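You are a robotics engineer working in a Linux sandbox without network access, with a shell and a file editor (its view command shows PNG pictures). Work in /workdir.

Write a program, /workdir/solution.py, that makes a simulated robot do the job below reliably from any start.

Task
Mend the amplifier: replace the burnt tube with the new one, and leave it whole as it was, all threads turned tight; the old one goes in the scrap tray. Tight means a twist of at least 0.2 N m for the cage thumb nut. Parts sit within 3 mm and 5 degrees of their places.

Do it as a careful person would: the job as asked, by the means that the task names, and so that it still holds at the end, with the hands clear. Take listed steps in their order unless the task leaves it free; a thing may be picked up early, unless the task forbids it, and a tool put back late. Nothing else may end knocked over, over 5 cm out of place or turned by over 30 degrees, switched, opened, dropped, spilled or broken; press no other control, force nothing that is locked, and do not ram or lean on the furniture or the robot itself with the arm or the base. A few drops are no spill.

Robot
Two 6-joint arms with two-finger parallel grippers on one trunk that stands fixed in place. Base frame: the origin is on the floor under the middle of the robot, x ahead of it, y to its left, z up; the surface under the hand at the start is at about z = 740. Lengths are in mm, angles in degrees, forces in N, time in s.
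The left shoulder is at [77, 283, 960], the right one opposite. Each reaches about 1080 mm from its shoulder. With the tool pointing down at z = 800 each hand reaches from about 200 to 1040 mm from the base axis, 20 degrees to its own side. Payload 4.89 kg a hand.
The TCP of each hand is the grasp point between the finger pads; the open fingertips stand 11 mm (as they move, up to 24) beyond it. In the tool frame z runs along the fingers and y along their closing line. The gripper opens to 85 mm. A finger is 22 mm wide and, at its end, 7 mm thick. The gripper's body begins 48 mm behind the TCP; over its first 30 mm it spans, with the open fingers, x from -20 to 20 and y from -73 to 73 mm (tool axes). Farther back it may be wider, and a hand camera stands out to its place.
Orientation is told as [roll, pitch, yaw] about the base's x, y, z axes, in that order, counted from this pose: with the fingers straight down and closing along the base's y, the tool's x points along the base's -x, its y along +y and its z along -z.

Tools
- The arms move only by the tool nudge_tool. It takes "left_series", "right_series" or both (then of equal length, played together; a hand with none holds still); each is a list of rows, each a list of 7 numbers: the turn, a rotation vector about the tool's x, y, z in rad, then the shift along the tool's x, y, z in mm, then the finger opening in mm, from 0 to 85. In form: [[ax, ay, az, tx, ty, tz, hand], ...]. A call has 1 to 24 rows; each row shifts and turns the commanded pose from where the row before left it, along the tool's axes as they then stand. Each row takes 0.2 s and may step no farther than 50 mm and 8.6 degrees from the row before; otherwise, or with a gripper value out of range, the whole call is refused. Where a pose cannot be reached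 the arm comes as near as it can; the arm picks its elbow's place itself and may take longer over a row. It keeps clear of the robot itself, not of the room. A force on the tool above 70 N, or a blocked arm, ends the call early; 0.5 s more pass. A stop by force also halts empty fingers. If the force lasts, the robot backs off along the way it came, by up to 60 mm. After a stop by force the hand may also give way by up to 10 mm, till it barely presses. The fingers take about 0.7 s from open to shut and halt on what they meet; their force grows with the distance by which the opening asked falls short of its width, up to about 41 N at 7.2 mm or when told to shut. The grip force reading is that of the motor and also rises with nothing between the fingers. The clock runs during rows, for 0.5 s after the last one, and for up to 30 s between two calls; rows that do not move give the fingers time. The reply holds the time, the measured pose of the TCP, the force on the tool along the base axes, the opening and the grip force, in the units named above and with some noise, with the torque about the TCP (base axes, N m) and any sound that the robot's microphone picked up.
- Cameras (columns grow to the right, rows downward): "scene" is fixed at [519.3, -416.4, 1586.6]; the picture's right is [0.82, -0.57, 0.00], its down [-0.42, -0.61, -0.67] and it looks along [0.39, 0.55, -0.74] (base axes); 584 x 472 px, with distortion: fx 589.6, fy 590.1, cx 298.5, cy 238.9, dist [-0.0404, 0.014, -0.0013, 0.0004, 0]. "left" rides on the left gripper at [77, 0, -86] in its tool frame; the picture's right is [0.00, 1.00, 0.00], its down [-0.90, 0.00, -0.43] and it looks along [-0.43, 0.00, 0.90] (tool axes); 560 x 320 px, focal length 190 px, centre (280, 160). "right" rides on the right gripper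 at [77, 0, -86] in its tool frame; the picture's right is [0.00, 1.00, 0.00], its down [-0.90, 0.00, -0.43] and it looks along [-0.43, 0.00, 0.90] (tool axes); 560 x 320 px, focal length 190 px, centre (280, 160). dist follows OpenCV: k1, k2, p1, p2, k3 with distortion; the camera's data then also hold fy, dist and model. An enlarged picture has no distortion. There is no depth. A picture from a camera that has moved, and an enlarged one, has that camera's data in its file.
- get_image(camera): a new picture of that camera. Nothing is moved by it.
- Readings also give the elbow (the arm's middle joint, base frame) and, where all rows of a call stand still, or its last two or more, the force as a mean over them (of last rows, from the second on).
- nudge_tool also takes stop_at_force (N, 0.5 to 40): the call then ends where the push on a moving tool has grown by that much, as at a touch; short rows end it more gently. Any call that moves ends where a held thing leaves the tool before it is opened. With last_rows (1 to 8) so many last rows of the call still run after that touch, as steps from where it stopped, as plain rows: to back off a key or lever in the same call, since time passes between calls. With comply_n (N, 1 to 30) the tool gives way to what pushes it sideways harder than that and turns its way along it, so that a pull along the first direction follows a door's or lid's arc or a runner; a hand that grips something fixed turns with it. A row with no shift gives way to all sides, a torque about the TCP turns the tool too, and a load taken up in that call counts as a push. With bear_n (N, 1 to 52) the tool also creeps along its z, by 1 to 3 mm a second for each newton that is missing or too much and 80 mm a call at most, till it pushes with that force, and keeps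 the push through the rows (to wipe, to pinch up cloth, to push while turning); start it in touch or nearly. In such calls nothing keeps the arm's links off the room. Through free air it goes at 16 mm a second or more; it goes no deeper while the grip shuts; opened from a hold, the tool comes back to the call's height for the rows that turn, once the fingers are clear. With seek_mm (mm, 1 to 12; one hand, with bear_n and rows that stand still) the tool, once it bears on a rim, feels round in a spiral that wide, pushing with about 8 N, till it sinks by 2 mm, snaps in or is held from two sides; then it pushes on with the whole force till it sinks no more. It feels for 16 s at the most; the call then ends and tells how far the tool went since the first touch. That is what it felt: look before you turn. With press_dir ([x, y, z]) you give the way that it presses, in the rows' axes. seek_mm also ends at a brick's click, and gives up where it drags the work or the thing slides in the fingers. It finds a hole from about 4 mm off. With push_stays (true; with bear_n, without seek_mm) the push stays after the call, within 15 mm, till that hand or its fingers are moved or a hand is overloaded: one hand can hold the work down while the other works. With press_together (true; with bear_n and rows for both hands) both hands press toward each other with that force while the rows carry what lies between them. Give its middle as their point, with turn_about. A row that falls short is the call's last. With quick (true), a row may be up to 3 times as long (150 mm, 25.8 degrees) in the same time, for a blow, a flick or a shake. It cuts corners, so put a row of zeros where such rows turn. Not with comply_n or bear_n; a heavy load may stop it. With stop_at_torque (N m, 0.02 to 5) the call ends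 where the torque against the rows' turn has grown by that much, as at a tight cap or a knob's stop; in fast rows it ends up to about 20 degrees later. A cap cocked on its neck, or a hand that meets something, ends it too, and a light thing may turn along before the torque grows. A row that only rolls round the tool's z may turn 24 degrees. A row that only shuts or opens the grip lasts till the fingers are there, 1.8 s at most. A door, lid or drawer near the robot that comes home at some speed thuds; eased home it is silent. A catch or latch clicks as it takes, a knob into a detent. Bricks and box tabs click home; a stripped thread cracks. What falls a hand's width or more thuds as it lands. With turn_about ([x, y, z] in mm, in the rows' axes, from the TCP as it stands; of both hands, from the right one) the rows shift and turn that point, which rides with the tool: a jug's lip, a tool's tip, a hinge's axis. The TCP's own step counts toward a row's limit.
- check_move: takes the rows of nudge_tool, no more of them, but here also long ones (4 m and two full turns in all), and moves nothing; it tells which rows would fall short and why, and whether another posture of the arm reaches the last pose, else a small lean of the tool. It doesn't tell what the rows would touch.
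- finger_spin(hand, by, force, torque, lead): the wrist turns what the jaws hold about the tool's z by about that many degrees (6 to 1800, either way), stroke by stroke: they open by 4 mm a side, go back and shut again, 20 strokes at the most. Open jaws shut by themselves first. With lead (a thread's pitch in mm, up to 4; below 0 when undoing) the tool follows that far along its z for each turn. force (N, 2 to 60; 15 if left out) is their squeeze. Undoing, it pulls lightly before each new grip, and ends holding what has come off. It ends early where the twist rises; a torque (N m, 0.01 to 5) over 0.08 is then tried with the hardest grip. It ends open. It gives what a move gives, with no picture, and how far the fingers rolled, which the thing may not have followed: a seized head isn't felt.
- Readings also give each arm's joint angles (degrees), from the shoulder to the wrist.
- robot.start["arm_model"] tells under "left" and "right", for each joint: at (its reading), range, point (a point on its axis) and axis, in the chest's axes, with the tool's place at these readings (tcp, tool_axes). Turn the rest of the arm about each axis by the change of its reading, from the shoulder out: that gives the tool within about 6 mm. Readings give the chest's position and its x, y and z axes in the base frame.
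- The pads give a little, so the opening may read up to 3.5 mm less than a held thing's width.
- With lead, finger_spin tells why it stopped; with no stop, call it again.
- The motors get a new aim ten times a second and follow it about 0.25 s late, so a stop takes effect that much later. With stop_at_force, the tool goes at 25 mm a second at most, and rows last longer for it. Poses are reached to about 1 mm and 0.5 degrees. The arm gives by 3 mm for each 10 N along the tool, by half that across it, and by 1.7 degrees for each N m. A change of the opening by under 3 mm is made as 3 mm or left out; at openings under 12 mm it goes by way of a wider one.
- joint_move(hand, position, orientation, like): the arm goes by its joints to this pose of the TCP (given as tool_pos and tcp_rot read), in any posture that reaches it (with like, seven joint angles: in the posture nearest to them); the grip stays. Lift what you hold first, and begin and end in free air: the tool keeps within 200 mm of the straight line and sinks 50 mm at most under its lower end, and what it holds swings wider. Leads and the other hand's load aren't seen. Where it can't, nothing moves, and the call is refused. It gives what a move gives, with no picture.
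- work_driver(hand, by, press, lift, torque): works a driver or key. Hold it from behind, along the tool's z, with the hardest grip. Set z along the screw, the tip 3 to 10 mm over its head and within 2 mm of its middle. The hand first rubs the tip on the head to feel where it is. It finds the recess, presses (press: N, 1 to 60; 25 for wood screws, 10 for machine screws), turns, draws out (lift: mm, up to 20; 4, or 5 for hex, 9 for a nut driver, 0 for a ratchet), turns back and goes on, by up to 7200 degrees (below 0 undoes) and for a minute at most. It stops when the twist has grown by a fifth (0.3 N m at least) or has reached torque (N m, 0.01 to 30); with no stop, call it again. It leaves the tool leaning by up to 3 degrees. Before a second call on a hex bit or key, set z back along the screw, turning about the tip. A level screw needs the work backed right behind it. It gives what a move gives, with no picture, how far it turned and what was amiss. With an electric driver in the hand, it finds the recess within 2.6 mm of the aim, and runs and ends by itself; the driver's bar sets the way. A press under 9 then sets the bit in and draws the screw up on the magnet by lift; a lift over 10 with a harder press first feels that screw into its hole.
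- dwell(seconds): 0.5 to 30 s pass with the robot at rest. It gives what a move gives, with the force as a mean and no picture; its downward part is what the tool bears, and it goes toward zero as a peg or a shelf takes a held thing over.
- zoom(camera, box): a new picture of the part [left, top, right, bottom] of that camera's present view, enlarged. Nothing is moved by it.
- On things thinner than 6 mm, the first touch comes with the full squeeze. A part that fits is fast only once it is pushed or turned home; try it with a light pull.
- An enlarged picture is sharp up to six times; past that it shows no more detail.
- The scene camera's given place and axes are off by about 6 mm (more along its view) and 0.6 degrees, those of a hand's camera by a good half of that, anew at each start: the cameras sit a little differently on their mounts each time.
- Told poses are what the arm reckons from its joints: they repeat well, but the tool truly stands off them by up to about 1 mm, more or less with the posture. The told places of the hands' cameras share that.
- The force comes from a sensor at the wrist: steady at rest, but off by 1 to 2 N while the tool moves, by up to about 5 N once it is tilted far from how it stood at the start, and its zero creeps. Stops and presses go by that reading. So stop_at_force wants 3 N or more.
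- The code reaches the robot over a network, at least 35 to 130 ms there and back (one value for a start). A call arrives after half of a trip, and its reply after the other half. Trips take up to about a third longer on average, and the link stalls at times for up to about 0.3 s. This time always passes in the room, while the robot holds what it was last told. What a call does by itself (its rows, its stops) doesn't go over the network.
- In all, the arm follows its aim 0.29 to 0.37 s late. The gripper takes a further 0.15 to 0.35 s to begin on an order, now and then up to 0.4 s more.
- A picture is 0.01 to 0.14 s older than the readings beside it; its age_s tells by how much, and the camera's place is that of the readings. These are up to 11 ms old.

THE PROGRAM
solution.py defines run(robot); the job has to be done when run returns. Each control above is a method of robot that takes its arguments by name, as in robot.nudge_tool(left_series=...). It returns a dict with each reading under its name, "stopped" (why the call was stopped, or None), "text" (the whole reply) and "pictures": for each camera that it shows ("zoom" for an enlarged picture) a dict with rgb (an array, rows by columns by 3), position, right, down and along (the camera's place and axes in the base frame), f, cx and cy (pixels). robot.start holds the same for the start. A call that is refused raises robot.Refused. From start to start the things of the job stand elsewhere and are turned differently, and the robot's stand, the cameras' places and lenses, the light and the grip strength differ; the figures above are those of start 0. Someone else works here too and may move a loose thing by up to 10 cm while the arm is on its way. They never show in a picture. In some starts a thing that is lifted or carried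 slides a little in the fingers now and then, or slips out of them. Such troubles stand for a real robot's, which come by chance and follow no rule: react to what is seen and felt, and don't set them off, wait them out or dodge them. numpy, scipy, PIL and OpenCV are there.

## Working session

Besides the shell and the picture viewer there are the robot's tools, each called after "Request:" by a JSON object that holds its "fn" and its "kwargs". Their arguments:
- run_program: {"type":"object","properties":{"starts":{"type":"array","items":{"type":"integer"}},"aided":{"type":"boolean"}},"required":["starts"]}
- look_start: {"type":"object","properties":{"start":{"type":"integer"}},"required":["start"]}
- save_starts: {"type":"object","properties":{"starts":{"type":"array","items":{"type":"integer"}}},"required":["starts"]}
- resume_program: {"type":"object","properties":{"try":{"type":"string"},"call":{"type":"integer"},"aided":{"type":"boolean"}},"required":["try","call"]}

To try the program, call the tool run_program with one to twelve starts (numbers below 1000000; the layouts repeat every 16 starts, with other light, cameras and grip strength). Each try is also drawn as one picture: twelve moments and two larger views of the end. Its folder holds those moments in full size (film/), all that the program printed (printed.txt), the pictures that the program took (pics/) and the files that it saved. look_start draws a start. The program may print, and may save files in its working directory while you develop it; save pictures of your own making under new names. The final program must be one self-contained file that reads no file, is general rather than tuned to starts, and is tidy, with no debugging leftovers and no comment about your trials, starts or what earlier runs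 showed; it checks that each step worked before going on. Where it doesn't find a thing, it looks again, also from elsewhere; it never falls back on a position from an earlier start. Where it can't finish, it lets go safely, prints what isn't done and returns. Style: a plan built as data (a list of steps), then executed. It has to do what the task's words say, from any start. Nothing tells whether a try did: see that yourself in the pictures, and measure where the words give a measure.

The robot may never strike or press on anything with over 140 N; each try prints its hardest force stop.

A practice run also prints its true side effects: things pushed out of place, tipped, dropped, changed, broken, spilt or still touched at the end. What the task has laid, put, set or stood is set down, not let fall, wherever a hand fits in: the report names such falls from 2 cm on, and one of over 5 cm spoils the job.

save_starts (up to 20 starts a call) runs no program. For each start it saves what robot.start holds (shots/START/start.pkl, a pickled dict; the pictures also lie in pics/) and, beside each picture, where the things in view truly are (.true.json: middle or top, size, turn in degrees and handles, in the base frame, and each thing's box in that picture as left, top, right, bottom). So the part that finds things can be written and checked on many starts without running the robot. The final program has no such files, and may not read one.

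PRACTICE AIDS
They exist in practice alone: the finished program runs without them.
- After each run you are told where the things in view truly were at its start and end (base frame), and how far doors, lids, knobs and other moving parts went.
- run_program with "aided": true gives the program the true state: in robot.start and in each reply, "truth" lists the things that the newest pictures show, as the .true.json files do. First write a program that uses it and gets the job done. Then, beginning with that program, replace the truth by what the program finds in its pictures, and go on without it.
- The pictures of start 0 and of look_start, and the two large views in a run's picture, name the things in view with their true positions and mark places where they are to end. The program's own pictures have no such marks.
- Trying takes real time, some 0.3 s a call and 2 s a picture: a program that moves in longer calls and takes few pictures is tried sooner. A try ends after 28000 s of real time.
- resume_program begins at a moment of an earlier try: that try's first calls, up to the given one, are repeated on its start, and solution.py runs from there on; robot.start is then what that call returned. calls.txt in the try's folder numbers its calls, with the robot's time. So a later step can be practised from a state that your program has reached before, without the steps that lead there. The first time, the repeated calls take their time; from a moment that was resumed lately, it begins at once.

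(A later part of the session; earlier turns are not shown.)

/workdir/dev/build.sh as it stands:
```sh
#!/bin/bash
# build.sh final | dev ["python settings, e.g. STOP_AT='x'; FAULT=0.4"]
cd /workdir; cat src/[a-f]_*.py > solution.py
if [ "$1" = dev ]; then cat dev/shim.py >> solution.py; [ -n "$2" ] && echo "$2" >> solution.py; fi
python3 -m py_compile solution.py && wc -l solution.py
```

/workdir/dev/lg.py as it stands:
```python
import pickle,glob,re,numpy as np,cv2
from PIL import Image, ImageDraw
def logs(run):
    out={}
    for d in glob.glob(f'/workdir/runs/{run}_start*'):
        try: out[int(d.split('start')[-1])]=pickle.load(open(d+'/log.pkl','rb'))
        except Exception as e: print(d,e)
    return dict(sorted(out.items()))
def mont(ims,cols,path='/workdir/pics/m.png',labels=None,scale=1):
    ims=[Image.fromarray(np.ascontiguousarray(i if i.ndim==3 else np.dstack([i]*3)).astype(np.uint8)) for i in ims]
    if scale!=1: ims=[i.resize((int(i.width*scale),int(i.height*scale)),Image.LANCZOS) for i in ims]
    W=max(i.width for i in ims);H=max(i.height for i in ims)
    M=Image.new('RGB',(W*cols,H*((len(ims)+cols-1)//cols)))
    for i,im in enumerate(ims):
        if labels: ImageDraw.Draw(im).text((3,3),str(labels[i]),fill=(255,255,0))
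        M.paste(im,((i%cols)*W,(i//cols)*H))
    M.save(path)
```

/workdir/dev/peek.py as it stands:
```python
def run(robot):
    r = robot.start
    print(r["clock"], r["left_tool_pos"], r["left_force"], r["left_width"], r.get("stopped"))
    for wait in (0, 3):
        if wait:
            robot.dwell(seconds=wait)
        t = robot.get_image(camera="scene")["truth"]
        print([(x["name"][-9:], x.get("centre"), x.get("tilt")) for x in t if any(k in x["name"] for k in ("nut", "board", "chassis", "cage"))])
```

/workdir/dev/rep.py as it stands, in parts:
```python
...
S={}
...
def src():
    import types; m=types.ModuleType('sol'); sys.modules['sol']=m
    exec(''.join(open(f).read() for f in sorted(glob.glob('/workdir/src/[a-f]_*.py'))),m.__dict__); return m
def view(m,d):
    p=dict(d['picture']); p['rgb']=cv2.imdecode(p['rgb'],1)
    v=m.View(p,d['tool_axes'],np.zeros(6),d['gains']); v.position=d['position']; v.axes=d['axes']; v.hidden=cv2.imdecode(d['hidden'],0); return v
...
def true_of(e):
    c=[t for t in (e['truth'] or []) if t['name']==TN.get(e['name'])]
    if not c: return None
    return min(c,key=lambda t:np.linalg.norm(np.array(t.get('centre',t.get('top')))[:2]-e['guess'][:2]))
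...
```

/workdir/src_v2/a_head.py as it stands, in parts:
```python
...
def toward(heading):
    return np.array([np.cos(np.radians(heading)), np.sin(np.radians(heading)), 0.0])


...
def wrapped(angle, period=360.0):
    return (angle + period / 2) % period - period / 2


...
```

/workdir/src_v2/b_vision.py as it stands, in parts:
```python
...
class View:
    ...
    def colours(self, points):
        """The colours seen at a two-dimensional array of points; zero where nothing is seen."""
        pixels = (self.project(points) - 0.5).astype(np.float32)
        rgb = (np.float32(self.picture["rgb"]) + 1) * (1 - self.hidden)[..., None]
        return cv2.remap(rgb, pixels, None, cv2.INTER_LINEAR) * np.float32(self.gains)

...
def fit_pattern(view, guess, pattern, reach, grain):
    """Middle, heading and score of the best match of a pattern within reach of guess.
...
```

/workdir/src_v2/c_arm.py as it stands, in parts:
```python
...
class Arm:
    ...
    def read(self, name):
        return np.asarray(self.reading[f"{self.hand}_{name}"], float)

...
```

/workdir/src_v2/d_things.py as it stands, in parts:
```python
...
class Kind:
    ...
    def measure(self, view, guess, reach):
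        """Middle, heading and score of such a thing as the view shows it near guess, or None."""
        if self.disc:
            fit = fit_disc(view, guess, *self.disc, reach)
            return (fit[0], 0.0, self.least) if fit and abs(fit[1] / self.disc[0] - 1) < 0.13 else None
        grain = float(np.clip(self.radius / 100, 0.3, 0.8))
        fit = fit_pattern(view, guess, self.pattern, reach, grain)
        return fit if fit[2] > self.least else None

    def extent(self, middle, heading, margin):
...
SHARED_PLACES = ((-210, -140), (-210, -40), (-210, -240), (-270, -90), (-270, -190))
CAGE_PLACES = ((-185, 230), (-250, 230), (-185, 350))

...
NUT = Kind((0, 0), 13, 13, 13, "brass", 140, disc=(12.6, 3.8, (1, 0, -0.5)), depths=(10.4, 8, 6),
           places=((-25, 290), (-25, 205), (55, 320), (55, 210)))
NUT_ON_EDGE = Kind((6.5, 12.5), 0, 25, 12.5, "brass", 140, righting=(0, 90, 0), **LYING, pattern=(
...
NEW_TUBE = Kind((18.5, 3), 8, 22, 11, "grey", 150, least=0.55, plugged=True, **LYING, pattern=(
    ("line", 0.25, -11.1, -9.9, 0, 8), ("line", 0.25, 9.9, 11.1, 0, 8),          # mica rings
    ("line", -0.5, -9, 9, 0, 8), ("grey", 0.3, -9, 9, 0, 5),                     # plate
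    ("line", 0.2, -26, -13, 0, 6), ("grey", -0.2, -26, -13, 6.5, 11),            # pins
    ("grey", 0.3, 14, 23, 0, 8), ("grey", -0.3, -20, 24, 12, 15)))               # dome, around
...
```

Request:
{"fn": "resume_program", "kwargs": {"try": "033_start1618", "call": 239, "aided": true}}

```text
start 1618: the program ran to its end; ended at 608 s after 3 calls; force stops 0; side effects: amp cage is still touched; picture: runs/035_start1618/film.png
truly, at the start (base frame, mm): black tube cage middle [870.0, 140.0, 836.0], turned -90.0 degrees; new tube middle [861.0, -121.0, 762.0], turned 38.0 degrees; red screening can middle [870.0, 140.0, 833.0], turned -90.0 degrees; cage thumb nut middle [870.0, 214.0, 879.0], turned -90.0 degrees; cage thumb nut middle [870.0, 66.0, 879.0], turned -90.0 degrees; amp scrap top [960.0, -150.0, 755.0], turned -90.0 degrees
truly, at the end (base frame, mm): black tube cage middle [868.0, 139.0, 862.0], turned -89.0 degrees; red screening can middle [870.0, 136.0, 840.0], turned -90.0 degrees; cage thumb nut middle [846.0, 343.0, 769.0], turned 146.0 degrees; burnt tube middle [961.0, -153.0, 768.0], turned 0.0 degrees; amp scrap top [960.0, -152.0, 757.0], turned -90.0 degrees; amplifier chassis middle [895.0, 137.0, 826.0], turned -90.0 degrees; amplifier repair board middle [940.0, 138.0, 759.0], turned -90.0 degrees; tube amplifier leaflet middle [1191.0, 97.0, 873.0], turned -89.0 degrees; scrap tray middle [960.0, -152.0, 767.0], turned -90.0 degrees
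604.1 [868.3, 140.1, 891.1] [-0.7, -0.4, -3.1] 51.8 stopped in row 24 (left hand): the force on the tool changed by as much as was asked; the commanded pose now lies on the row's line, as far along as the tool got
[('tube cage', [869.0, 140.0, 861.0], 1), ('thumb nut', [846.0, 343.0, 769.0], 1), ('r chassis', [895.0, 137.0, 826.0], 1), ('air board', [940.0, 138.0, 759.0], 1)]
[('tube cage', [868.0, 139.0, 862.0], 1), ('thumb nut', [846.0, 343.0, 769.0], 1), ('r chassis', [895.0, 137.0, 826.0], 1), ('air board', [940.0, 138.0, 759.0], 1)]
```

```bash
cd /workdir && cp final_v2.py solution.py
```

```text
(no output)
```

```bash
cd /workdir && python3 - <<'E'
from PIL import Image
fs=['07_328s','08_460s','09_568s','10_739s']
ims=[Image.open(f'runs/033_start1618/film/{f}.png').convert('RGB') for f in fs]; print(ims[0].size)
W,H=ims[0].size; s=W/495
M=Image.new('RGB',(1200,300))
for i,im in enumerate(ims): M.paste(im.crop((int(150*s),int(120*s),int(230*s),int(200*s))).resize((300,300),Image.LANCZOS),(300*i,0))
M.save('pics/m.png')
E
cp dev/peek.py solution.py
```

```text
(640, 400)
```

View /workdir/pics/m.png

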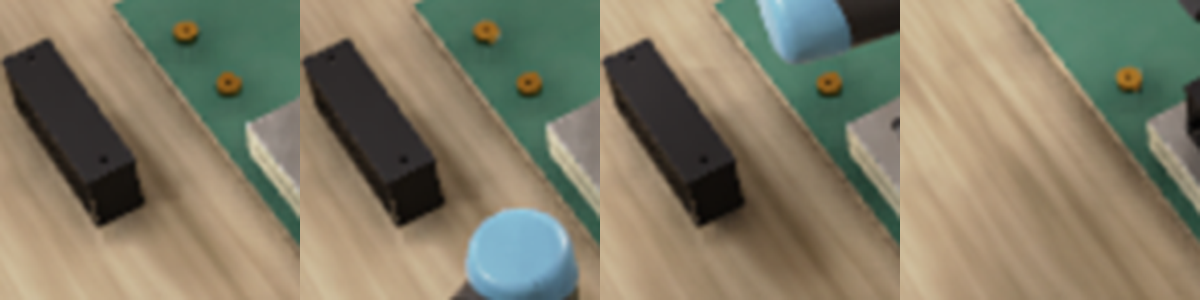

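Request:
{"fn": "resume_program", "kwargs": {"try": "033_start1618", "call": 225, "aided": true}}

```text
start 1618: the program ran to its end; ended at 572 s after 3 calls; force stops 0; side effects: amp can is still touched; picture: runs/036_start1618/film.png
truly, at the start (base frame, mm): black tube cage middle [870.0, 140.0, 836.0], turned -90.0 degrees; new tube middle [861.0, -121.0, 762.0], turned 38.0 degrees; red screening can middle [870.0, 140.0, 833.0], turned -90.0 degrees; cage thumb nut middle [870.0, 214.0, 879.0], turned -90.0 degrees; cage thumb nut middle [870.0, 66.0, 879.0], turned -90.0 degrees; amp scrap top [960.0, -150.0, 755.0], turned -90.0 degrees
truly, at the end (base frame, mm): black tube cage middle [685.0, 370.0, 776.0], turned -90.0 degrees; new tube middle [870.0, 140.0, 829.0], turned 165.0 degrees; red screening can middle [871.0, 139.0, 834.0], turned -90.0 degrees; cage thumb nut middle [847.0, 430.0, 748.0], turned 149.0 degrees; cage thumb nut middle [846.0, 345.0, 757.0], turned 146.0 degrees; burnt tube middle [961.0, -151.0, 766.0], turned 0.0 degrees; amp scrap top [960.0, -150.0, 755.0], turned -90.0 degrees; amplifier chassis middle [895.0, 140.0, 818.0], turned -90.0 degrees; amplifier repair board middle [940.0, 140.0, 751.0], turned -90.0 degrees; tube amplifier leaflet middle [1191.0, 97.0, 873.0], turned -89.0 degrees; scrap tray middle [960.0, -150.0, 765.0], turned -90.0 degrees
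568.4 [870.3, 139.2, 860.8] [-1.3, 0.3, 10.6] 28.1 None
[('tube cage', [685.0, 370.0, 776.0], 0), ('thumb nut', [847.0, 430.0, 748.0], 5), ('thumb nut', [846.0, 345.0, 757.0], 0), ('r chassis', [895.0, 140.0, 818.0], 0), ('air board', [940.0, 140.0, 751.0], 0)]
[('tube cage', [685.0, 370.0, 776.0], 0), ('thumb nut', [847.0, 430.0, 748.0], 5), ('thumb nut', [846.0, 345.0, 757.0], 0), ('r chassis', [895.0, 140.0, 818.0], 0), ('air board', [940.0, 140.0, 751.0], 0)]
```

```bash
cd /workdir && cp final_v2.py solution.py
```

```text
(no output)
```

```bash
cd /workdir && cp dev/peek.py solution.py
```

```text
(no output)
```

Request:
{"fn": "resume_program", "kwargs": {"try": "033_start1618", "call": 195, "aided": true}}

```text
start 1618: the program ran to its end; ended at 508 s after 3 calls; force stops 0; side effects: none; picture: runs/037_start1618/film.png
truly, at the start (base frame, mm): black tube cage middle [870.0, 140.0, 836.0], turned -90.0 degrees; new tube middle [861.0, -121.0, 762.0], turned 38.0 degrees; red screening can middle [870.0, 140.0, 833.0], turned -90.0 degrees; cage thumb nut middle [870.0, 214.0, 879.0], turned -90.0 degrees; cage thumb nut middle [870.0, 66.0, 879.0], turned -90.0 degrees; amp scrap top [960.0, -150.0, 755.0], turned -90.0 degrees
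truly, at the end (base frame, mm): black tube cage middle [685.0, 370.0, 776.0], turned -90.0 degrees; new tube middle [655.0, 1.0, 750.0], turned -180.0 degrees; red screening can middle [735.0, 180.0, 771.0], turned -90.0 degrees; cage thumb nut middle [846.0, 429.0, 757.0], turned 154.0 degrees; cage thumb nut middle [846.0, 345.0, 757.0], turned 146.0 degrees; burnt tube middle [961.0, -151.0, 766.0], turned 0.0 degrees; amp scrap top [960.0, -150.0, 755.0], turned -90.0 degrees
504.3 [499.0, 440.5, 981.7] [-0.1, -0.1, -0.8] 85.3 None
[('tube cage', [685.0, 370.0, 776.0], 0), ('thumb nut', [846.0, 429.0, 757.0], 0), ('thumb nut', [846.0, 345.0, 757.0], 0)]
[('tube cage', [685.0, 370.0, 776.0], 0), ('thumb nut', [846.0, 429.0, 757.0], 0), ('thumb nut', [846.0, 345.0, 757.0], 0)]
```

Request:
{"fn": "resume_program", "kwargs": {"try": "032_start57", "call": 122, "aided": true}}

```text
start 57: the program ran to its end; ended at 329 s after 3 calls; force stops 0; side effects: none; picture: runs/038_start57/film.png
truly, at the start (base frame, mm): black tube cage middle [870.0, 140.0, 836.0], turned -90.0 degrees; new tube middle [849.0, -121.0, 762.0], turned -64.0 degrees; red screening can middle [870.0, 140.0, 833.0], turned -90.0 degrees; cage thumb nut middle [870.0, 214.0, 879.0], turned -90.0 degrees; cage thumb nut middle [870.0, 66.0, 879.0], turned -90.0 degrees; amp scrap top [932.0, -85.0, 755.0], turned -84.0 degrees
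truly, at the end (base frame, mm): black tube cage middle [686.0, 371.0, 776.0], turned -91.0 degrees; new tube middle [849.0, -122.0, 762.0], turned -63.0 degrees; red screening can middle [870.0, 140.0, 833.0], turned -90.0 degrees; cage thumb nut middle [847.0, 431.0, 750.0], turned 153.0 degrees; cage thumb nut middle [846.0, 345.0, 757.0], turned 146.0 degrees; amplifier chassis middle [895.0, 140.0, 818.0], turned -90.0 degrees; amplifier repair board middle [940.0, 140.0, 751.0], turned -90.0 degrees; scrap tray middle [932.0, -85.0, 765.0], turned -84.0 degrees; tube amplifier leaflet middle [1200.0, 119.0, 873.0], turned -90.0 degrees
325.6 [500.2, 439.7, 980.2] [-0.7, -0.3, 1.0] 85.1 None
[('tube cage', [686.0, 371.0, 776.0], 0), ('thumb nut', [847.0, 431.0, 750.0], 0), ('thumb nut', [846.0, 345.0, 757.0], 0), ('r chassis', [895.0, 140.0, 818.0], 0), ('air board', [940.0, 140.0, 751.0], 0)]
[('tube cage', [686.0, 371.0, 776.0], 0), ('thumb nut', [847.0, 431.0, 750.0], 0), ('thumb nut', [846.0, 345.0, 757.0], 0), ('r chassis', [895.0, 140.0, 818.0], 0), ('air board', [940.0, 140.0, 751.0], 0)]
```

```bash
cd /workdir && cp final_v2.py solution.py; python3 - <<'E'
import sys; sys.path.insert(0,'/workdir/dev')
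from rep import *
# every truth record of a parked nut in all logged runs
import os
for run in sorted({d[:3] for d in os.listdir('/workdir/runs')}):
    if not '015'<=run<='032' or run=='029': continue
    n=0; odd=[]
    for k,l in logs(run).items():
        n+=1
        for e in l:
            for t in e.get('truth') or []:
                c=t.get('centre')
                if 'nut' in t['name'] and c and c[0]>805 and c[2]<755.5 and c[1]<600: odd.append((k,e['n'],c,t.get('tilt'))); break
    print(run,n,odd[:3])
E
```

```text
015 4 []
016 12 []
017 12 []
018 12 []
/workdir/runs/019_start34 [Errno 2] No such file or directory: '/workdir/runs/019_start34/log.pkl'
019 0 []
/workdir/runs/020_start34 [Errno 2] No such file or directory: '/workdir/runs/020_start34/log.pkl'
020 0 []
021 12 []
022 12 []
023 8 []
024 8 []
/workdir/runs/025_start19 [Errno 2] No such file or directory: '/workdir/runs/025_start19/log.pkl'
025 0 []
/workdir/runs/026_start19 [Errno 2] No such file or directory: '/workdir/runs/026_start19/log.pkl'
026 0 []
/workdir/runs/027_start19 [Errno 2] No such file or directory: '/workdir/runs/027_start19/log.pkl'
027 0 []
028 6 []
030 4 []
031 12 []
032 4 [(57, 142, [850.0, 431.0, 747.0], 5)]
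```

```bash
cd /workdir && cat src/b_vision.py && cat > dev/coll.py <<'E'
import sys,os; sys.path.insert(0,'/workdir/dev')
from rep import *
import io,contextlib
tubes=[];nuts=[]
for run in sorted({d[:3] for d in os.listdir('/workdir/runs')}):
    if run<'015': continue
    with contextlib.redirect_stdout(io.StringIO()): L=logs(run)
    for k,l in L.items():
        for e in l:
            if e['t']!='measure': continue
            e['run'],e['k']=run,k
            if e['name']=='NEW_TUBE' and e['out']: tubes.append(e)
            if e['name']=='NUT' and e['guess'][2]<770: nuts.append(e)
pickle.dump((tubes,nuts),open('/workdir/dev/sets.pkl','wb')); print(len(tubes),len(nuts))
for name,sel in (('table',lambda e:e['guess'][2]<757),('board',lambda e:e['guess'][2]>=757)):
    err=[];miss=0
    for e in filter(sel,nuts):
        t=true_of(e)
        if not t or t.get('tilt') not in (0,180) or np.linalg.norm(np.array(t['centre'][:2])-e['guess'][:2])>12: continue
        if e['out']: err.append(np.linalg.norm(np.array(t['centre'][:2])-e['out'][0][:2]))
        else: miss+=1
    print(name,len(err),'missed',miss,np.round(np.percentile(err,[50,90,100]),1) if err else '')
E
python3 dev/coll.py
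```

```text
# ---------------------------------------------------------------------------- pictures

class View:
    """A hand camera's picture.

    mount is the camera's shift and turn off its told place, gains its white balance.
    """

    def __init__(self, picture, tool_axes, mount, gains):
        self.picture, self.tool_axes, self.gains = picture, tool_axes, gains
        self.hidden = np.zeros(np.shape(picture["rgb"])[:2], np.uint8)
        told = np.column_stack([picture["right"], picture["down"], picture["along"]])
        self.position = np.asarray(picture["position"]) + tool_axes @ mount[:3]
        self.axes = Rotation.from_rotvec(tool_axes @ np.radians(mount[3:])).as_matrix() @ told

    def project(self, points):
        local = (points - self.position) @ self.axes
        flat = local[..., :2] / np.maximum(local[..., 2:], 1.0)
        return flat * self.picture["f"] + [self.picture["cx"], self.picture["cy"]]

    def hide(self, points):
        """Leaves out the part of the picture that a body with these points covers."""
        points = points[(points - self.position) @ self.axes[:, 2] > 10]
        if len(points):
            cv2.fillConvexPoly(self.hidden, cv2.convexHull(np.int32(self.project(points))), 1)

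    def colours(self, points):
        """The colours seen at a two-dimensional array of points; zero where nothing is seen."""
        pixels = (self.project(points) - 0.5).astype(np.float32)
        rgb = (np.float32(self.picture["rgb"]) + 1) * (1 - self.hidden)[..., None]
        return cv2.remap(rgb, pixels, None, cv2.INTER_LINEAR) * np.float32(self.gains)

    def plan(self, middle, half, grain):
        """A square of level points about middle, and the colours seen there."""
        ticks = np.arange(-round(half / grain), round(half / grain) + 1) * grain
        x, y = np.meshgrid(ticks, ticks, indexing="ij")
        points = middle + np.dstack([x, y, 0 * x])
        return points, self.colours(points)


def ramp(value, low, high):
    return np.clip((value - low) / (high - low), 0, 1)


def shade(name, colours, grain):
    """How much each point of a plan has the named look, from 0 to 1."""
    seen = colours[..., 0] > 0
    if name == "line":
        light = np.log(ndimage.gaussian_filter(colours[..., 0], 0.15 / grain) + 12)
        width = 2 * int(0.8 / grain) + 1
        return ramp(light - ndimage.grey_opening(light, width), 0.04, 0.35) * seen
    red, green, blue = np.log(cv2.GaussianBlur(colours, (0, 0), 0.8) + 6).transpose(2, 0, 1)
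    warmth, greenness = red - blue, green - (red + blue) / 2
    if name == "yellow":
        return ramp(warmth, 0.6, 0.9) * ramp(greenness, 0.05, 0.2)
    if name == "red":
        return ramp(red - green, 0.5, 0.9)
    if name == "brass":
        return ramp(warmth, 0.6, 0.85) * ramp(red - green, 0.7, 0.5)
    if name == "shiny brass":
        bright = ramp(colours[..., 0], 100, 160) * ramp(warmth, 0.15, 0.3)
        return (0.6 * bright + 0.4 * ramp(warmth, 0.55, 0.8)) * ramp(red - green, 0.7, 0.5)
    if name == "wood":
        return ramp(warmth, 0.1, 0.22) * ramp(warmth, 0.8, 0.6) * ramp(greenness, 0.22, 0.14)
    usual = np.percentile(green[seen], 70) if seen.any() else 0.0
    if name == "black":
        return ramp(usual - green, 0.5, 1.1) * seen
    return ramp(np.abs(warmth - 0.04), 0.27, 0.15) * ramp(np.abs(greenness), 0.19, 0.1) * seen


def fit_disc(view, guess, radius, hole, tint, reach):
    """The middle of a level disc within reach of guess and its radius as seen, or None.

    tint weighs red, green and blue so that the disc is brighter than what lies around it.
    """
    grain = 0.4
    points, colours = view.plan(guess, reach + radius + 4, grain)
    ticks = np.arange(-round((radius + 4) / grain), round((radius + 4) / grain) + 1) * grain
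    out = np.hypot(*np.meshgrid(ticks, ticks))
    template = ((out > hole) & (out < radius)).astype(np.float32)
    likeness = cv2.matchTemplate(colours @ np.float32(tint), template, cv2.TM_CCOEFF_NORMED)
    row, column = np.unravel_index(likeness.argmax(), likeness.shape)
    if likeness.max() < 0.45:
        return None
    middle = points[row + len(ticks) // 2, column + len(ticks) // 2]
    spokes = np.array([toward(angle) for angle in range(0, 360, 5)])
    for band in (3.0, 1.2):
        radii = radius + np.arange(-band, band, 0.05)
        profiles = view.colours(middle + spokes[:, None] * radii[:, None]) @ np.float32(tint)
        edges = radii[ndimage.gaussian_filter1d(profiles, 5, order=1, mode="nearest").argmin(1)]
        fit = optimize.least_squares(lambda c: spokes[:, :2] @ c[:2] + c[2] - edges,
                                     [0, 0, radius], loss="cauchy", f_scale=0.2)
        middle, radius = middle + [*fit.x[:2], 0], fit.x[2]
    return (middle, radius) if np.mean(np.abs(fit.fun) < 0.5) > 0.55 else None


def fit_pattern(view, guess, pattern, reach, grain):
    """Middle, heading and score of the best match of a pattern within reach of guess.

    A pattern lists strips (shade, weight, from, to, inner, outer): from and to lie along the
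    thing, inner and outer to both sides of its axis.
    """
    size = max(np.hypot(max(-start, end), outer) for _, _, start, end, _, outer in pattern)
    points, colours = view.plan(guess, reach + size + 2 * grain, grain)
    shades = {name: shade(name, colours, grain).astype(np.float32) for name, *_ in pattern}
    ticks = np.arange(-round(size / grain), round(size / grain) + 1) * grain
    x, y = np.meshgrid(ticks, ticks, indexing="ij")

    def best_at(heading):
        cos, sin, _ = toward(heading)
        along, across = cos * x + sin * y, np.abs(cos * y - sin * x)
        kernels = dict.fromkeys(shades, 0.0)
        for name, weight, start, end, inner, outer in pattern:
            depth = np.minimum(np.minimum(along - start, end - along), outer - across)
            strip = ramp(np.minimum(depth, across - inner) if inner else depth, -grain / 2, grain / 2)
            kernels[name] = kernels[name] + weight * strip / strip.sum()
        scores = sum(cv2.matchTemplate(shades[name], np.float32(kernel), cv2.TM_CCORR)
                     for name, kernel in kernels.items())
        row, column = np.unravel_index(scores.argmax(), scores.shape)
        return points[row + len(ticks) // 2, column + len(ticks) // 2], heading, float(scores.max())

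    best = max((best_at(heading) for heading in range(-180, 180, 6)), key=lambda fit: fit[2])
    for step in (2.0, 0.5):
        best = max((best_at(best[1] + k * step) for k in range(-2, 3)), key=lambda fit: fit[2])
    return best


def green_gaps(view, points, outward):
    """How far outside each point a green ground begins; NaN where none shows."""
    out = np.arange(-20, 20, 0.2)
    colours = np.log(view.colours(points[:, None] + outward[:, None] * out[:, None]) + 6)
    green = ramp(colours[..., 1] - colours[..., 0], 0.05, 0.3)
    rise = ndimage.gaussian_filter1d(green, 4, order=1, mode="nearest")
    return np.where(rise.max(1) > 0.05, out[rise.argmax(1)], np.nan)


def spots(view, middle, half, name, size):
    """Places within half of middle where a patch of that shade and size shows, best first."""
    grain = 1.5
    points, colours = view.plan(middle, half, grain)
    seen = ndimage.minimum_filter(colours[..., 0], 5) > 0
    look = shade(name, colours, grain) * seen
    blur = size / grain / 3
    blob = ndimage.gaussian_filter(look, blur) - ndimage.gaussian_filter(look, 2.5 * blur)
    peaks = (blob == ndimage.maximum_filter(blob, int(size / grain) | 1)) & (blob > 0.06)
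    return list(points[peaks][np.argsort(-blob[peaks])])
322 251
table 0 missed 0 
board 209 missed 0 [0.6 1.1 1.7]
```

```bash
cd /workdir && cat > dev/flip.py <<'E'
import sys; sys.path.insert(0,'/workdir/dev')
from rep import *
from scipy import ndimage
m=src(); tubes,_=pickle.load(open('/workdir/dev/sets.pkl','rb'))
A=np.arange(-32,32.01,0.2); Bv=np.arange(-15,15.01,0.2)
P=[]
for e in tubes:
    v=view(m,e['view']); p,h,s=e['raw']
    pts=p+A[:,None,None]*m.toward(h)+Bv[None,:,None]*m.toward(h+90)
    P.append(v.colours(pts))
P=np.array(P); np.save('/workdir/dev/patches.npy',P.astype(np.float16))
def pins(c,lo,hi,inner,outer):
    l=np.log(c.sum(2)+30)[(A>=lo)&(A<=hi)].mean(0)
    d=np.abs(ndimage.gaussian_filter1d(l,1.2,order=1))
    return d[(abs(Bv)>inner)&(abs(Bv)<outer)].mean()
F={}
for name,args in dict(a=(22.5,25,2.5,7),b=(21.5,24.5,3,7),c=(15,25,2.5,7),d=(23,25,2.5,6.5)).items():
    F[name]=np.array([np.log(pins(c[::-1],*args)/pins(c,*args)) for c in P])
    print(name,np.round(np.sort(F[name])[:24],2))
o=np.argsort(F['a'])[:24]
mont([np.clip(P[i][::-1]*1.2,0,255) for i in o],12,labels=[f"{i} {tubes[i]['run'][1:]}/{tubes[i]['k']} {F['a'][i]:.1f}" for i in o],scale=0.7)
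E
python3 dev/flip.py
```

```text
a [ -inf -2.45 -1.73 -1.63 -1.6  -1.56 -1.51 -1.5  -1.49 -1.49 -1.49 -1.48
 -1.44 -1.42 -1.41 -1.37 -1.33 -1.31 -1.3  -1.28 -1.26 -1.24 -1.22 -1.2 ]
b [ -inf -2.36 -1.7  -1.56 -1.45 -1.37 -1.36 -1.35 -1.34 -1.31 -1.3  -1.3
 -1.27 -1.26 -1.25 -1.25 -1.24 -1.23 -1.21 -1.19 -1.15 -1.09 -1.09 -1.09]
c [-1.72 -1.27 -1.08 -1.01 -1.01 -1.   -0.92 -0.92 -0.92 -0.9  -0.84 -0.84
 -0.82 -0.82 -0.82 -0.8  -0.8  -0.78 -0.78 -0.78 -0.77 -0.74 -0.73 -0.71]
d [ -inf -2.81 -1.78 -1.71 -1.63 -1.62 -1.54 -1.53 -1.52 -1.5  -1.48 -1.46
 -1.45 -1.42 -1.4  -1.39 -1.35 -1.35 -1.34 -1.31 -1.26 -1.26 -1.25 -1.24]/workdir/dev/flip.py:18: RuntimeWarning: divide by zero encountered in log
  F[name]=np.array([np.log(pins(c[::-1],*args)/pins(c,*args)) for c in P])
```

View /workdir/pics/m.png

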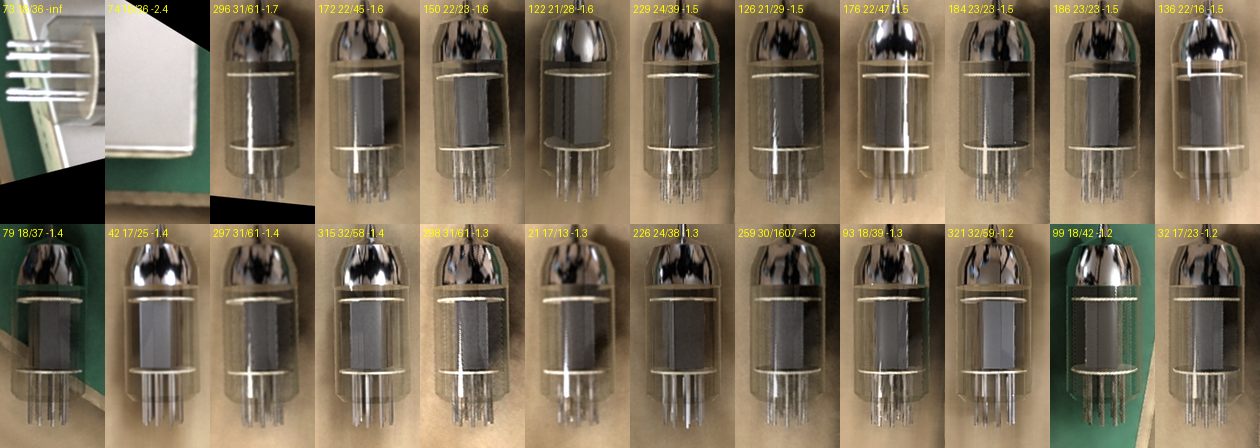

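```bash
cd /workdir && cat > dev/flip2.py <<'E'
import sys; sys.path.insert(0,'/workdir/dev')
from rep import *
from scipy import ndimage
tubes,_=pickle.load(open('/workdir/dev/sets.pkl','rb'))
A=np.arange(-32,32.01,0.2); Bv=np.arange(-15,15.01,0.2)
P=np.load('/workdir/dev/patches.npy').astype(np.float32)
def band(c,lo,hi,w): return np.log(c.sum(2)+30)[(A>=lo)&(A<=hi)][:,abs(Bv)<w]
f=dict(dark=lambda c:-np.percentile(band(c,15,25,8),15), dark25=lambda c:-np.percentile(band(c,15,25,8),25),dark10=lambda c:-np.percentile(band(c,15,25,7),10),
       std=lambda c:np.log(band(c,15,25,8).std()+1e-3),
       along=lambda c:np.log(band(c,15,25,8).std(0).mean()+1e-3),
       tip=lambda c:np.log(band(c,28,31,3).std(1).mean()+1e-3))
F={k:np.array([g(c)-g(c[::-1]) for c in P]) for k,g in f.items()}
for k,v in F.items(): o=np.argsort(v)[:12]; print(k,round(float(np.median(v)),2),[(int(i),round(float(v[i]),2)) for i in o])
o=np.argsort(F['dark'])[:24]
mont([np.clip(P[i][::-1]*1.2,0,255) for i in o],12,labels=[f"{i} {tubes[i]['run'][1:]}/{tubes[i]['k']} {F['dark'][i]:.1f}" for i in o],scale=0.7)
E
python3 dev/flip2.py
```

```text
dark 0.29 [(73, -2.43), (260, -1.43), (74, -1.27), (289, -1.26), (288, -1.22), (290, -1.04), (140, -0.77), (7, -0.76), (57, -0.7), (56, -0.69), (60, -0.67), (8, -0.67)]
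dark25 0.17 [(73, -2.49), (74, -1.21), (260, -0.95), (289, -0.9), (288, -0.88), (140, -0.86), (290, -0.82), (141, -0.8), (7, -0.75), (57, -0.69), (71, -0.68), (56, -0.68)]
dark10 0.45 [(73, -2.36), (260, -1.71), (289, -1.51), (288, -1.44), (290, -1.33), (74, -1.29), (109, -0.9), (177, -0.88), (67, -0.83), (234, -0.8), (206, -0.77), (316, -0.77)]
std 0.52 [(20, -2.01), (76, -1.98), (56, -1.66), (19, -1.59), (57, -1.57), (60, -1.49), (62, -1.43), (59, -1.43), (58, -1.41), (18, -1.36), (63, -1.34), (61, -1.33)]
along 0.94 [(56, -2.55), (57, -2.31), (76, -2.3), (61, -2.22), (58, -2.22), (20, -2.07), (59, -2.05), (60, -2.0), (62, -1.97), (63, -1.93), (19, -1.8), (18, -1.4)]
tip 2.02 [(290, -2.65), (288, -2.62), (260, -2.61), (320, -2.48), (289, -2.42), (317, -2.18), (102, -2.06), (316, -1.98), (273, -1.89), (177, -1.81), (318, -1.8), (67, -1.75)]
```

View /workdir/pics/m.png

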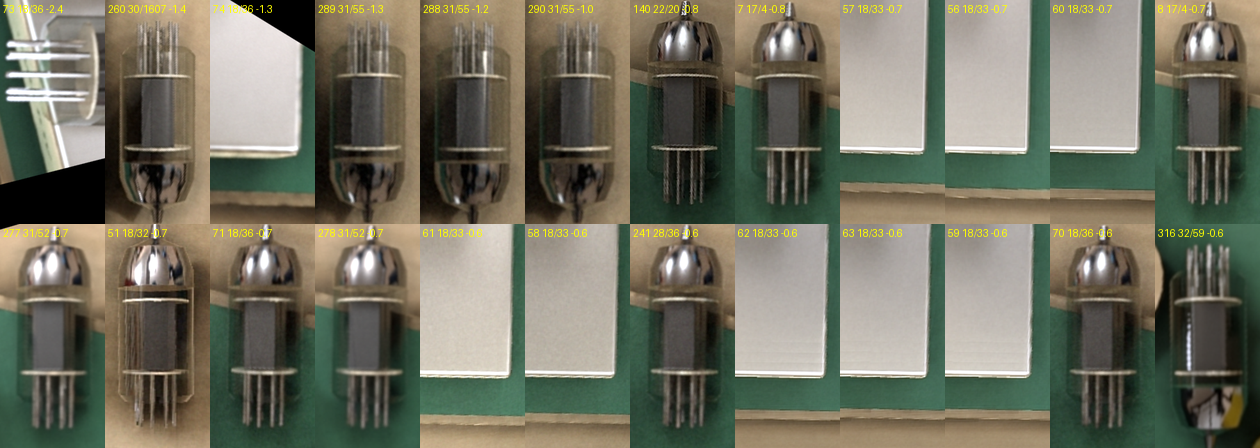

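```bash
cd /workdir && cat > dev/flip3.py <<'E'
import sys; sys.path.insert(0,'/workdir/dev')
from rep import *
tubes,_=pickle.load(open('/workdir/dev/sets.pkl','rb'))
A=np.arange(-32,32.01,0.2); Bv=np.arange(-15,15.01,0.2)
P=np.load('/workdir/dev/patches.npy').astype(np.float32)
def real(e):
    t=true_of(e); return t is not None and np.hypot(*(np.array(t['centre'][:2])-e['raw'][0][:2]))<7
I=[i for i,e in enumerate(tubes) if real(e)]; print(len(I), 'not real', [(tubes[i]['run'],round(tubes[i]['raw'][2],2)) for i in range(len(tubes)) if i not in I][-6:])
def band(c,lo,hi,w): return np.log(c.sum(2)+30)[(A>=lo)&(A<=hi)][:,abs(Bv)<w]
tip=lambda c:np.log(band(c,28,31,3).std(1).mean()+3e-3); along=lambda c:np.log(band(c,15,25,8).std(0).mean()+3e-3)
T=np.array([tip(P[i])-tip(P[i][::-1]) for i in I]); L=np.array([along(P[i])-along(P[i][::-1]) for i in I]); S=T+L
o=np.argsort(S)[:30]; print([(I[j],round(float(T[j]),1),round(float(L[j]),1)) for j in o])
print('min tip/along among positives',np.sort(T[S>0])[:6].round(2),np.sort(L[S>0])[:6].round(2))
mont([np.clip(P[I[j]][::-1]*1.2,0,255) for j in o],15,labels=[f"{I[j]} {S[j]:.1f}" for j in o],scale=0.55)
E
python3 dev/flip3.py
```

```text
306 not real [('018', 0.59), ('018', 0.59), ('018', 0.55), ('018', 0.56), ('018', 0.55), ('018', 0.59)]
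[(260, -2.5, -1.2), (290, -2.6, -0.9), (289, -2.4, -1.0), (288, -2.6, -0.7), (320, -2.4, -0.5), (102, -2.0, -0.8), (317, -2.1, -0.7), (177, -1.8, -1.0), (273, -1.9, -0.8), (316, -1.9, -0.7), (109, -1.7, -0.9), (318, -1.8, -0.8), (67, -1.7, -0.9), (85, -1.6, -0.9), (319, -1.7, -0.7), (206, -1.5, -0.9), (234, -1.4, -0.9), (248, -1.5, -0.8), (68, -1.4, -0.9), (274, -1.0, -0.7), (144, -1.1, -0.6), (125, -1.2, 0.4), (87, 0.1, 0.5), (282, 0.5, 0.5), (180, 0.6, 0.6), (281, 0.6, 0.5), (28, 0.6, 0.6), (237, 0.7, 0.5), (170, 1.3, -0.1), (220, 0.8, 0.6)]
min tip/along among positives [0.13 0.5  0.5  0.53 0.55 0.6 ] [-0.05  0.31  0.37  0.38  0.41  0.42]
```

View /workdir/pics/m.png

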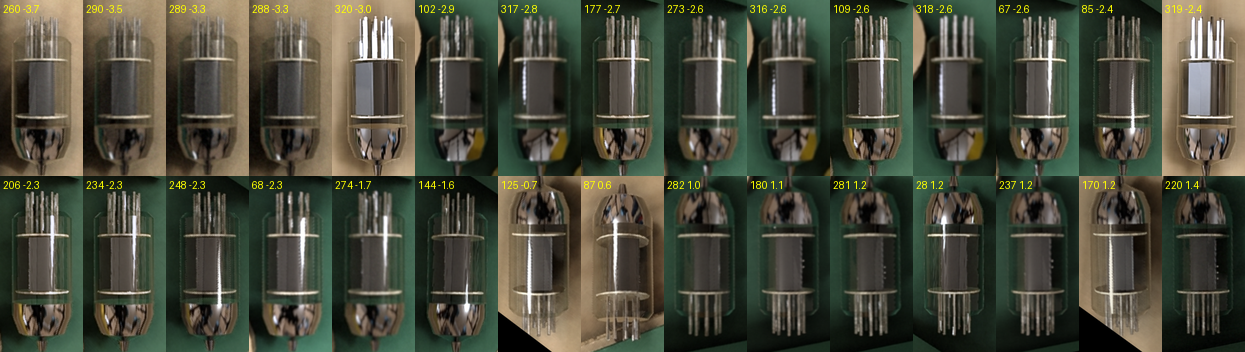

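```bash
cd /workdir && python3 - <<'E'
def sub(path, old, new):
    s=open(path).read(); assert s.count(old)==1,(path,old,s.count(old)); open(path,'w').write(s.replace(old,new))
b='src/b_vision.py'; d='src/d_things.py'
sub(b,'''def green_gaps(''','''def dome_heading(view, middle, heading):
    """Which way a lying clear tube's top points: its mirror dome is mottled and ends in a tip."""
    def light(way, start, end, side):
        along, across = np.mgrid[start:end:0.2, -side:side:0.2]
        points = middle + along[..., None] * toward(way) + across[..., None] * toward(way + 90)
        return np.log(view.colours(points).sum(2) + 30)

    def likeness(way):
        mottle, tip = light(way, 15, 25, 8).std(0).mean(), light(way, 28, 31, 3).std(1).mean()
        return (mottle + 0.003) ** 2 * (tip + 0.003)

    return max((heading, wrapped(heading + 180)), key=likeness)


def green_gaps(''')
sub(d,'''        fit = fit_pattern(view, guess, self.pattern, reach, grain)
        return fit if fit[2] > self.least else None
''','''        middle, heading, score = fit_pattern(view, guess, self.pattern, reach, grain)
        if self is NEW_TUBE:
            heading = dome_heading(view, middle, heading)
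        return (middle, heading, score) if score > self.least else None
''')
sub(d,'places=((-25, 290), (-25, 205), (55, 320), (55, 210)))','places=((-115, 310), (-115, 150), (-115, 230), (-115, 380)))')
sub(d,'CAGE_PLACES = ((-185, 230), (-250, 230), (-185, 350))','CAGE_PLACES = ((-245, 230), (-260, 330), (-185, 230), (-185, 350))')
E
python3 - <<'E'
import sys; sys.path.insert(0,'/workdir/dev')
from rep import *
m=src(); tubes,_=pickle.load(open('/workdir/dev/sets.pkl','rb')); fl=[]
for i,e in enumerate(tubes):
    t=true_of(e)
    if t is None or np.hypot(*(np.array(t['centre'][:2])-e['raw'][0][:2]))>7: continue
    if abs(m.wrapped(m.dome_heading(view(m,e['view']),*e['raw'][:2])-e['raw'][1]))>90: fl.append(i)
print(len(fl),fl)
E
python3 dev/plan_test.py | grep -E "^   (ok|TROUBLE)|unreach" | cut -c1-16 | sort | uniq -c; dev/build.sh dev
```

```text
22 [67, 68, 85, 102, 109, 125, 144, 177, 206, 234, 248, 260, 273, 274, 288, 289, 290, 316, 317, 318, 319, 320]
     54    ok True False
1659 solution.py
```

Request:
{"fn": "run_program", "kwargs": {"starts": [57,59,55,1618,62,67,68,76], "aided": true}}

```text
start 57: the program ran to its end; ended at 838 s after 326 calls; force stops 0; side effects: none; picture: runs/039_start57/film.png
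truly, at the start (base frame, mm): black tube cage middle [870.0, 140.0, 836.0], turned -90.0 degrees; new tube middle [849.0, -121.0, 762.0], turned -64.0 degrees; red screening can middle [870.0, 140.0, 833.0], turned -90.0 degrees; cage thumb nut middle [870.0, 214.0, 879.0], turned -90.0 degrees; cage thumb nut middle [870.0, 66.0, 879.0], turned -90.0 degrees; amp scrap top [932.0, -85.0, 755.0], turned -84.0 degrees
truly, at the end (base frame, mm): black tube cage middle [870.0, 140.0, 836.0], turned -90.0 degrees; new tube middle [870.0, 140.0, 829.0], turned 165.0 degrees; red screening can middle [870.0, 140.0, 833.0], turned -90.0 degrees; cage thumb nut middle [870.0, 214.0, 879.0], turned -159.0 degrees; cage thumb nut middle [870.0, 66.0, 879.0], turned 125.0 degrees; amp scrap top [932.0, -85.0, 755.0], turned -84.0 degrees
The amplifier is mended.

start 59: the program ran to its end; ended at 820 s after 307 calls; force stops 0; side effects: none; picture: runs/039_start59/film.png
truly, at the start (base frame, mm): black tube cage middle [870.0, 140.0, 836.0], turned -90.0 degrees; new tube middle [883.0, -85.0, 762.0], turned 109.0 degrees; red screening can middle [870.0, 140.0, 833.0], turned -90.0 degrees; cage thumb nut middle [870.0, 214.0, 879.0], turned -90.0 degrees; cage thumb nut middle [870.0, 66.0, 879.0], turned -90.0 degrees; amp scrap top [960.0, -150.0, 755.0], turned -90.0 degrees; amplifier chassis middle [895.0, 140.0, 818.0], turned -90.0 degrees
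truly, at the end (base frame, mm): black tube cage middle [871.0, 140.0, 836.0], turned -90.0 degrees; new tube middle [871.0, 140.0, 829.0], turned 136.0 degrees; red screening can middle [871.0, 140.0, 833.0], turned -90.0 degrees; cage thumb nut middle [871.0, 214.0, 879.0], turned -157.0 degrees; cage thumb nut middle [871.0, 66.0, 879.0], turned -172.0 degrees; burnt tube middle [959.0, -149.0, 766.0], turned 0.0 degrees; amp scrap top [961.0, -150.0, 755.0], turned -90.0 degrees
The amplifier is mended.

start 55: the program ran to its end; ended at 864 s after 334 calls; force stops 0; side effects: none; picture: runs/039_start55/film.png
truly, at the start (base frame, mm): black tube cage middle [870.0, 140.0, 836.0], turned -90.0 degrees; new tube middle [783.0, -3.0, 751.0], turned -92.0 degrees; red screening can middle [870.0, 140.0, 833.0], turned -90.0 degrees; cage thumb nut middle [870.0, 214.0, 879.0], turned -90.0 degrees; cage thumb nut middle [870.0, 66.0, 879.0], turned -90.0 degrees; amp scrap top [960.0, -150.0, 755.0], turned -90.0 degrees; amplifier chassis middle [895.0, 140.0, 818.0], turned -90.0 degrees; amplifier repair board middle [940.0, 140.0, 751.0], turned -90.0 degrees; scrap tray middle [960.0, -150.0, 765.0], turned -90.0 degrees
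truly, at the end (base frame, mm): black tube cage middle [869.0, 140.0, 836.0], turned -90.0 degrees; new tube middle [870.0, 140.0, 829.0], turned -156.0 degrees; red screening can middle [870.0, 140.0, 833.0], turned -90.0 degrees; cage thumb nut middle [870.0, 214.0, 879.0], turned 146.0 degrees; cage thumb nut middle [870.0, 66.0, 879.0], turned -173.0 degrees; burnt tube middle [961.0, -150.0, 766.0], turned 0.0 degrees; amp scrap top [960.0, -150.0, 755.0], turned -90.0 degrees
fetch the new tube: the fingers missed the new tube
The amplifier is mended.

start 1618: the program ran to its end; ended at 928 s after 351 calls; force stops 0; side effects: none; picture: runs/039_start1618/film.png
truly, at the start (base frame, mm): black tube cage middle [870.0, 140.0, 836.0], turned -90.0 degrees; new tube middle [861.0, -121.0, 762.0], turned 38.0 degrees; red screening can middle [870.0, 140.0, 833.0], turned -90.0 degrees; cage thumb nut middle [870.0, 214.0, 879.0], turned -90.0 degrees; cage thumb nut middle [870.0, 66.0, 879.0], turned -90.0 degrees; amp scrap top [960.0, -150.0, 755.0], turned -90.0 degrees
truly, at the end (base frame, mm): black tube cage middle [870.0, 140.0, 836.0], turned -90.0 degrees; new tube middle [870.0, 139.0, 829.0], turned -171.0 degrees; red screening can middle [870.0, 139.0, 833.0], turned -90.0 degrees; cage thumb nut middle [870.0, 213.0, 879.0], turned -68.0 degrees; cage thumb nut middle [870.0, 65.0, 879.0], turned 132.0 degrees; burnt tube middle [960.0, -151.0, 766.0], turned 0.0 degrees; amp scrap top [960.0, -150.0, 755.0], turned -90.0 degrees
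put on the cage: the fingers met something on the way to the cage
tighten the left nut: the left nut has slipped from the fingers
The amplifier is mended.

start 62: the program ran to its end; ended at 711 s after 313 calls; force stops 0; side effects: none; picture: runs/039_start62/film.png
truly, at the start (base frame, mm): black tube cage middle [870.0, 240.0, 836.0], turned -90.0 degrees; new tube middle [862.0, 73.0, 761.0], turned 61.0 degrees; red screening can middle [870.0, 240.0, 833.0], turned -90.0 degrees; cage thumb nut middle [870.0, 314.0, 879.0], turned -90.0 degrees; cage thumb nut middle [870.0, 166.0, 879.0], turned -90.0 degrees; amp scrap top [960.0, -50.0, 755.0], turned -90.0 degrees; amplifier chassis middle [895.0, 240.0, 818.0], turned -90.0 degrees; amplifier repair board middle [940.0, 240.0, 751.0], turned -90.0 degrees
truly, at the end (base frame, mm): black tube cage middle [625.0, 470.0, 776.0], turned -90.0 degrees; new tube middle [925.0, 55.0, 762.0], turned 64.0 degrees; red screening can middle [736.0, 280.0, 771.0], turned -90.0 degrees; cage thumb nut middle [756.0, 549.0, 746.0], turned 172.0 degrees; cage thumb nut middle [756.0, 389.0, 746.0], turned 151.0 degrees; burnt tube middle [958.0, -51.0, 766.0], turned 0.0 degrees; amp scrap top [960.0, -50.0, 755.0], turned -90.0 degrees
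undo the left nut: the left nut has slipped from the fingers
undo the left nut: the left nut has slipped from the fingers
fetch the new tube: the fingers missed the new tube
fetch the new tube: the fingers missed the new tube
fetch the new tube: the fingers missed the new tube
fetch the new tube: the fingers missed the new tube
fetch the new tube: the fingers missed the new tube
fetch the new tube: the fingers missed the new tube
fetch the new tube: the fingers missed the new tube
fetch the new tube: the fingers missed the new tube
fetch the new tube: the fingers missed the new tube
fetch the new tube: the fingers missed the new tube
Not done: fetch the new tube; check the amplifier's place; plug in the new tube; check the amplifier's place; put on the screening can; check the amplifier's place; put on the cage; tighten the right nut; tighten the left nut; withdraw the hands

start 67: the program ran to its end; ended at 827 s after 308 calls; force stops 0; side effects: none; picture: runs/039_start67/film.png
truly, at the start (base frame, mm): black tube cage middle [870.0, 190.0, 836.0], turned -90.0 degrees; new tube middle [829.0, 29.0, 762.0], turned -16.0 degrees; red screening can middle [870.0, 190.0, 833.0], turned -90.0 degrees; cage thumb nut middle [870.0, 264.0, 879.0], turned -90.0 degrees; cage thumb nut middle [870.0, 116.0, 879.0], turned -90.0 degrees; amp scrap top [960.0, -100.0, 755.0], turned -90.0 degrees
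truly, at the end (base frame, mm): black tube cage middle [871.0, 190.0, 836.0], turned -90.0 degrees; new tube middle [870.0, 190.0, 829.0], turned 164.0 degrees; red screening can middle [870.0, 190.0, 833.0], turned -90.0 degrees; cage thumb nut middle [870.0, 264.0, 879.0], turned -155.0 degrees; cage thumb nut middle [870.0, 116.0, 879.0], turned -172.0 degrees; burnt tube middle [956.0, -102.0, 765.0], turned 0.0 degrees; amp scrap top [960.0, -100.0, 755.0], turned -90.0 degrees
The amplifier is mended.

start 68: the program ran to its end; ended at 831 s after 302 calls; force stops 0; side effects: none; picture: runs/039_start68/film.png
truly, at the start (base frame, mm): black tube cage middle [870.0, 140.0, 836.0], turned -90.0 degrees; new tube middle [808.0, -18.0, 762.0], turned 80.0 degrees; red screening can middle [870.0, 140.0, 833.0], turned -90.0 degrees; cage thumb nut middle [870.0, 214.0, 879.0], turned -90.0 degrees; cage thumb nut middle [870.0, 66.0, 879.0], turned -90.0 degrees; amp scrap top [951.0, -81.0, 755.0], turned -75.0 degrees; amplifier chassis middle [895.0, 140.0, 818.0], turned -90.0 degrees
truly, at the end (base frame, mm): black tube cage middle [870.0, 140.0, 836.0], turned -90.0 degrees; new tube middle [870.0, 140.0, 829.0], turned -161.0 degrees; red screening can middle [870.0, 140.0, 833.0], turned -90.0 degrees; cage thumb nut middle [870.0, 214.0, 879.0], turned -157.0 degrees; cage thumb nut middle [870.0, 66.0, 879.0], turned 131.0 degrees; burnt tube middle [950.0, -82.0, 765.0], turned 0.0 degrees; amp scrap top [951.0, -81.0, 755.0], turned -74.0 degrees
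The amplifier is mended.

start 76: the program ran to its end; ended at 837 s after 305 calls; force stops 0; side effects: none; picture: runs/039_start76/film.png
truly, at the start (base frame, mm): black tube cage middle [870.0, 140.0, 836.0], turned -90.0 degrees; new tube middle [744.0, -60.0, 751.0], turned -11.0 degrees; red screening can middle [870.0, 140.0, 833.0], turned -90.0 degrees; cage thumb nut middle [870.0, 214.0, 879.0], turned -90.0 degrees; cage thumb nut middle [870.0, 66.0, 879.0], turned -90.0 degrees; amp scrap top [933.0, -105.0, 755.0], turned 82.0 degrees
truly, at the end (base frame, mm): black tube cage middle [871.0, 139.0, 836.0], turned -90.0 degrees; new tube middle [870.0, 140.0, 829.0], turned -85.0 degrees; red screening can middle [870.0, 140.0, 833.0], turned -90.0 degrees; cage thumb nut middle [870.0, 214.0, 879.0], turned -156.0 degrees; cage thumb nut middle [870.0, 66.0, 879.0], turned 132.0 degrees; burnt tube middle [933.0, -106.0, 766.0], turned 0.0 degrees; amp scrap top [933.0, -105.0, 755.0], turned 82.0 degrees
The amplifier is mended.
```

```bash
cd /workdir && dev/build.sh final; ls runs | tail -3
```

```text
1542 solution.py
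039_start67
039_start68
039_start76
```

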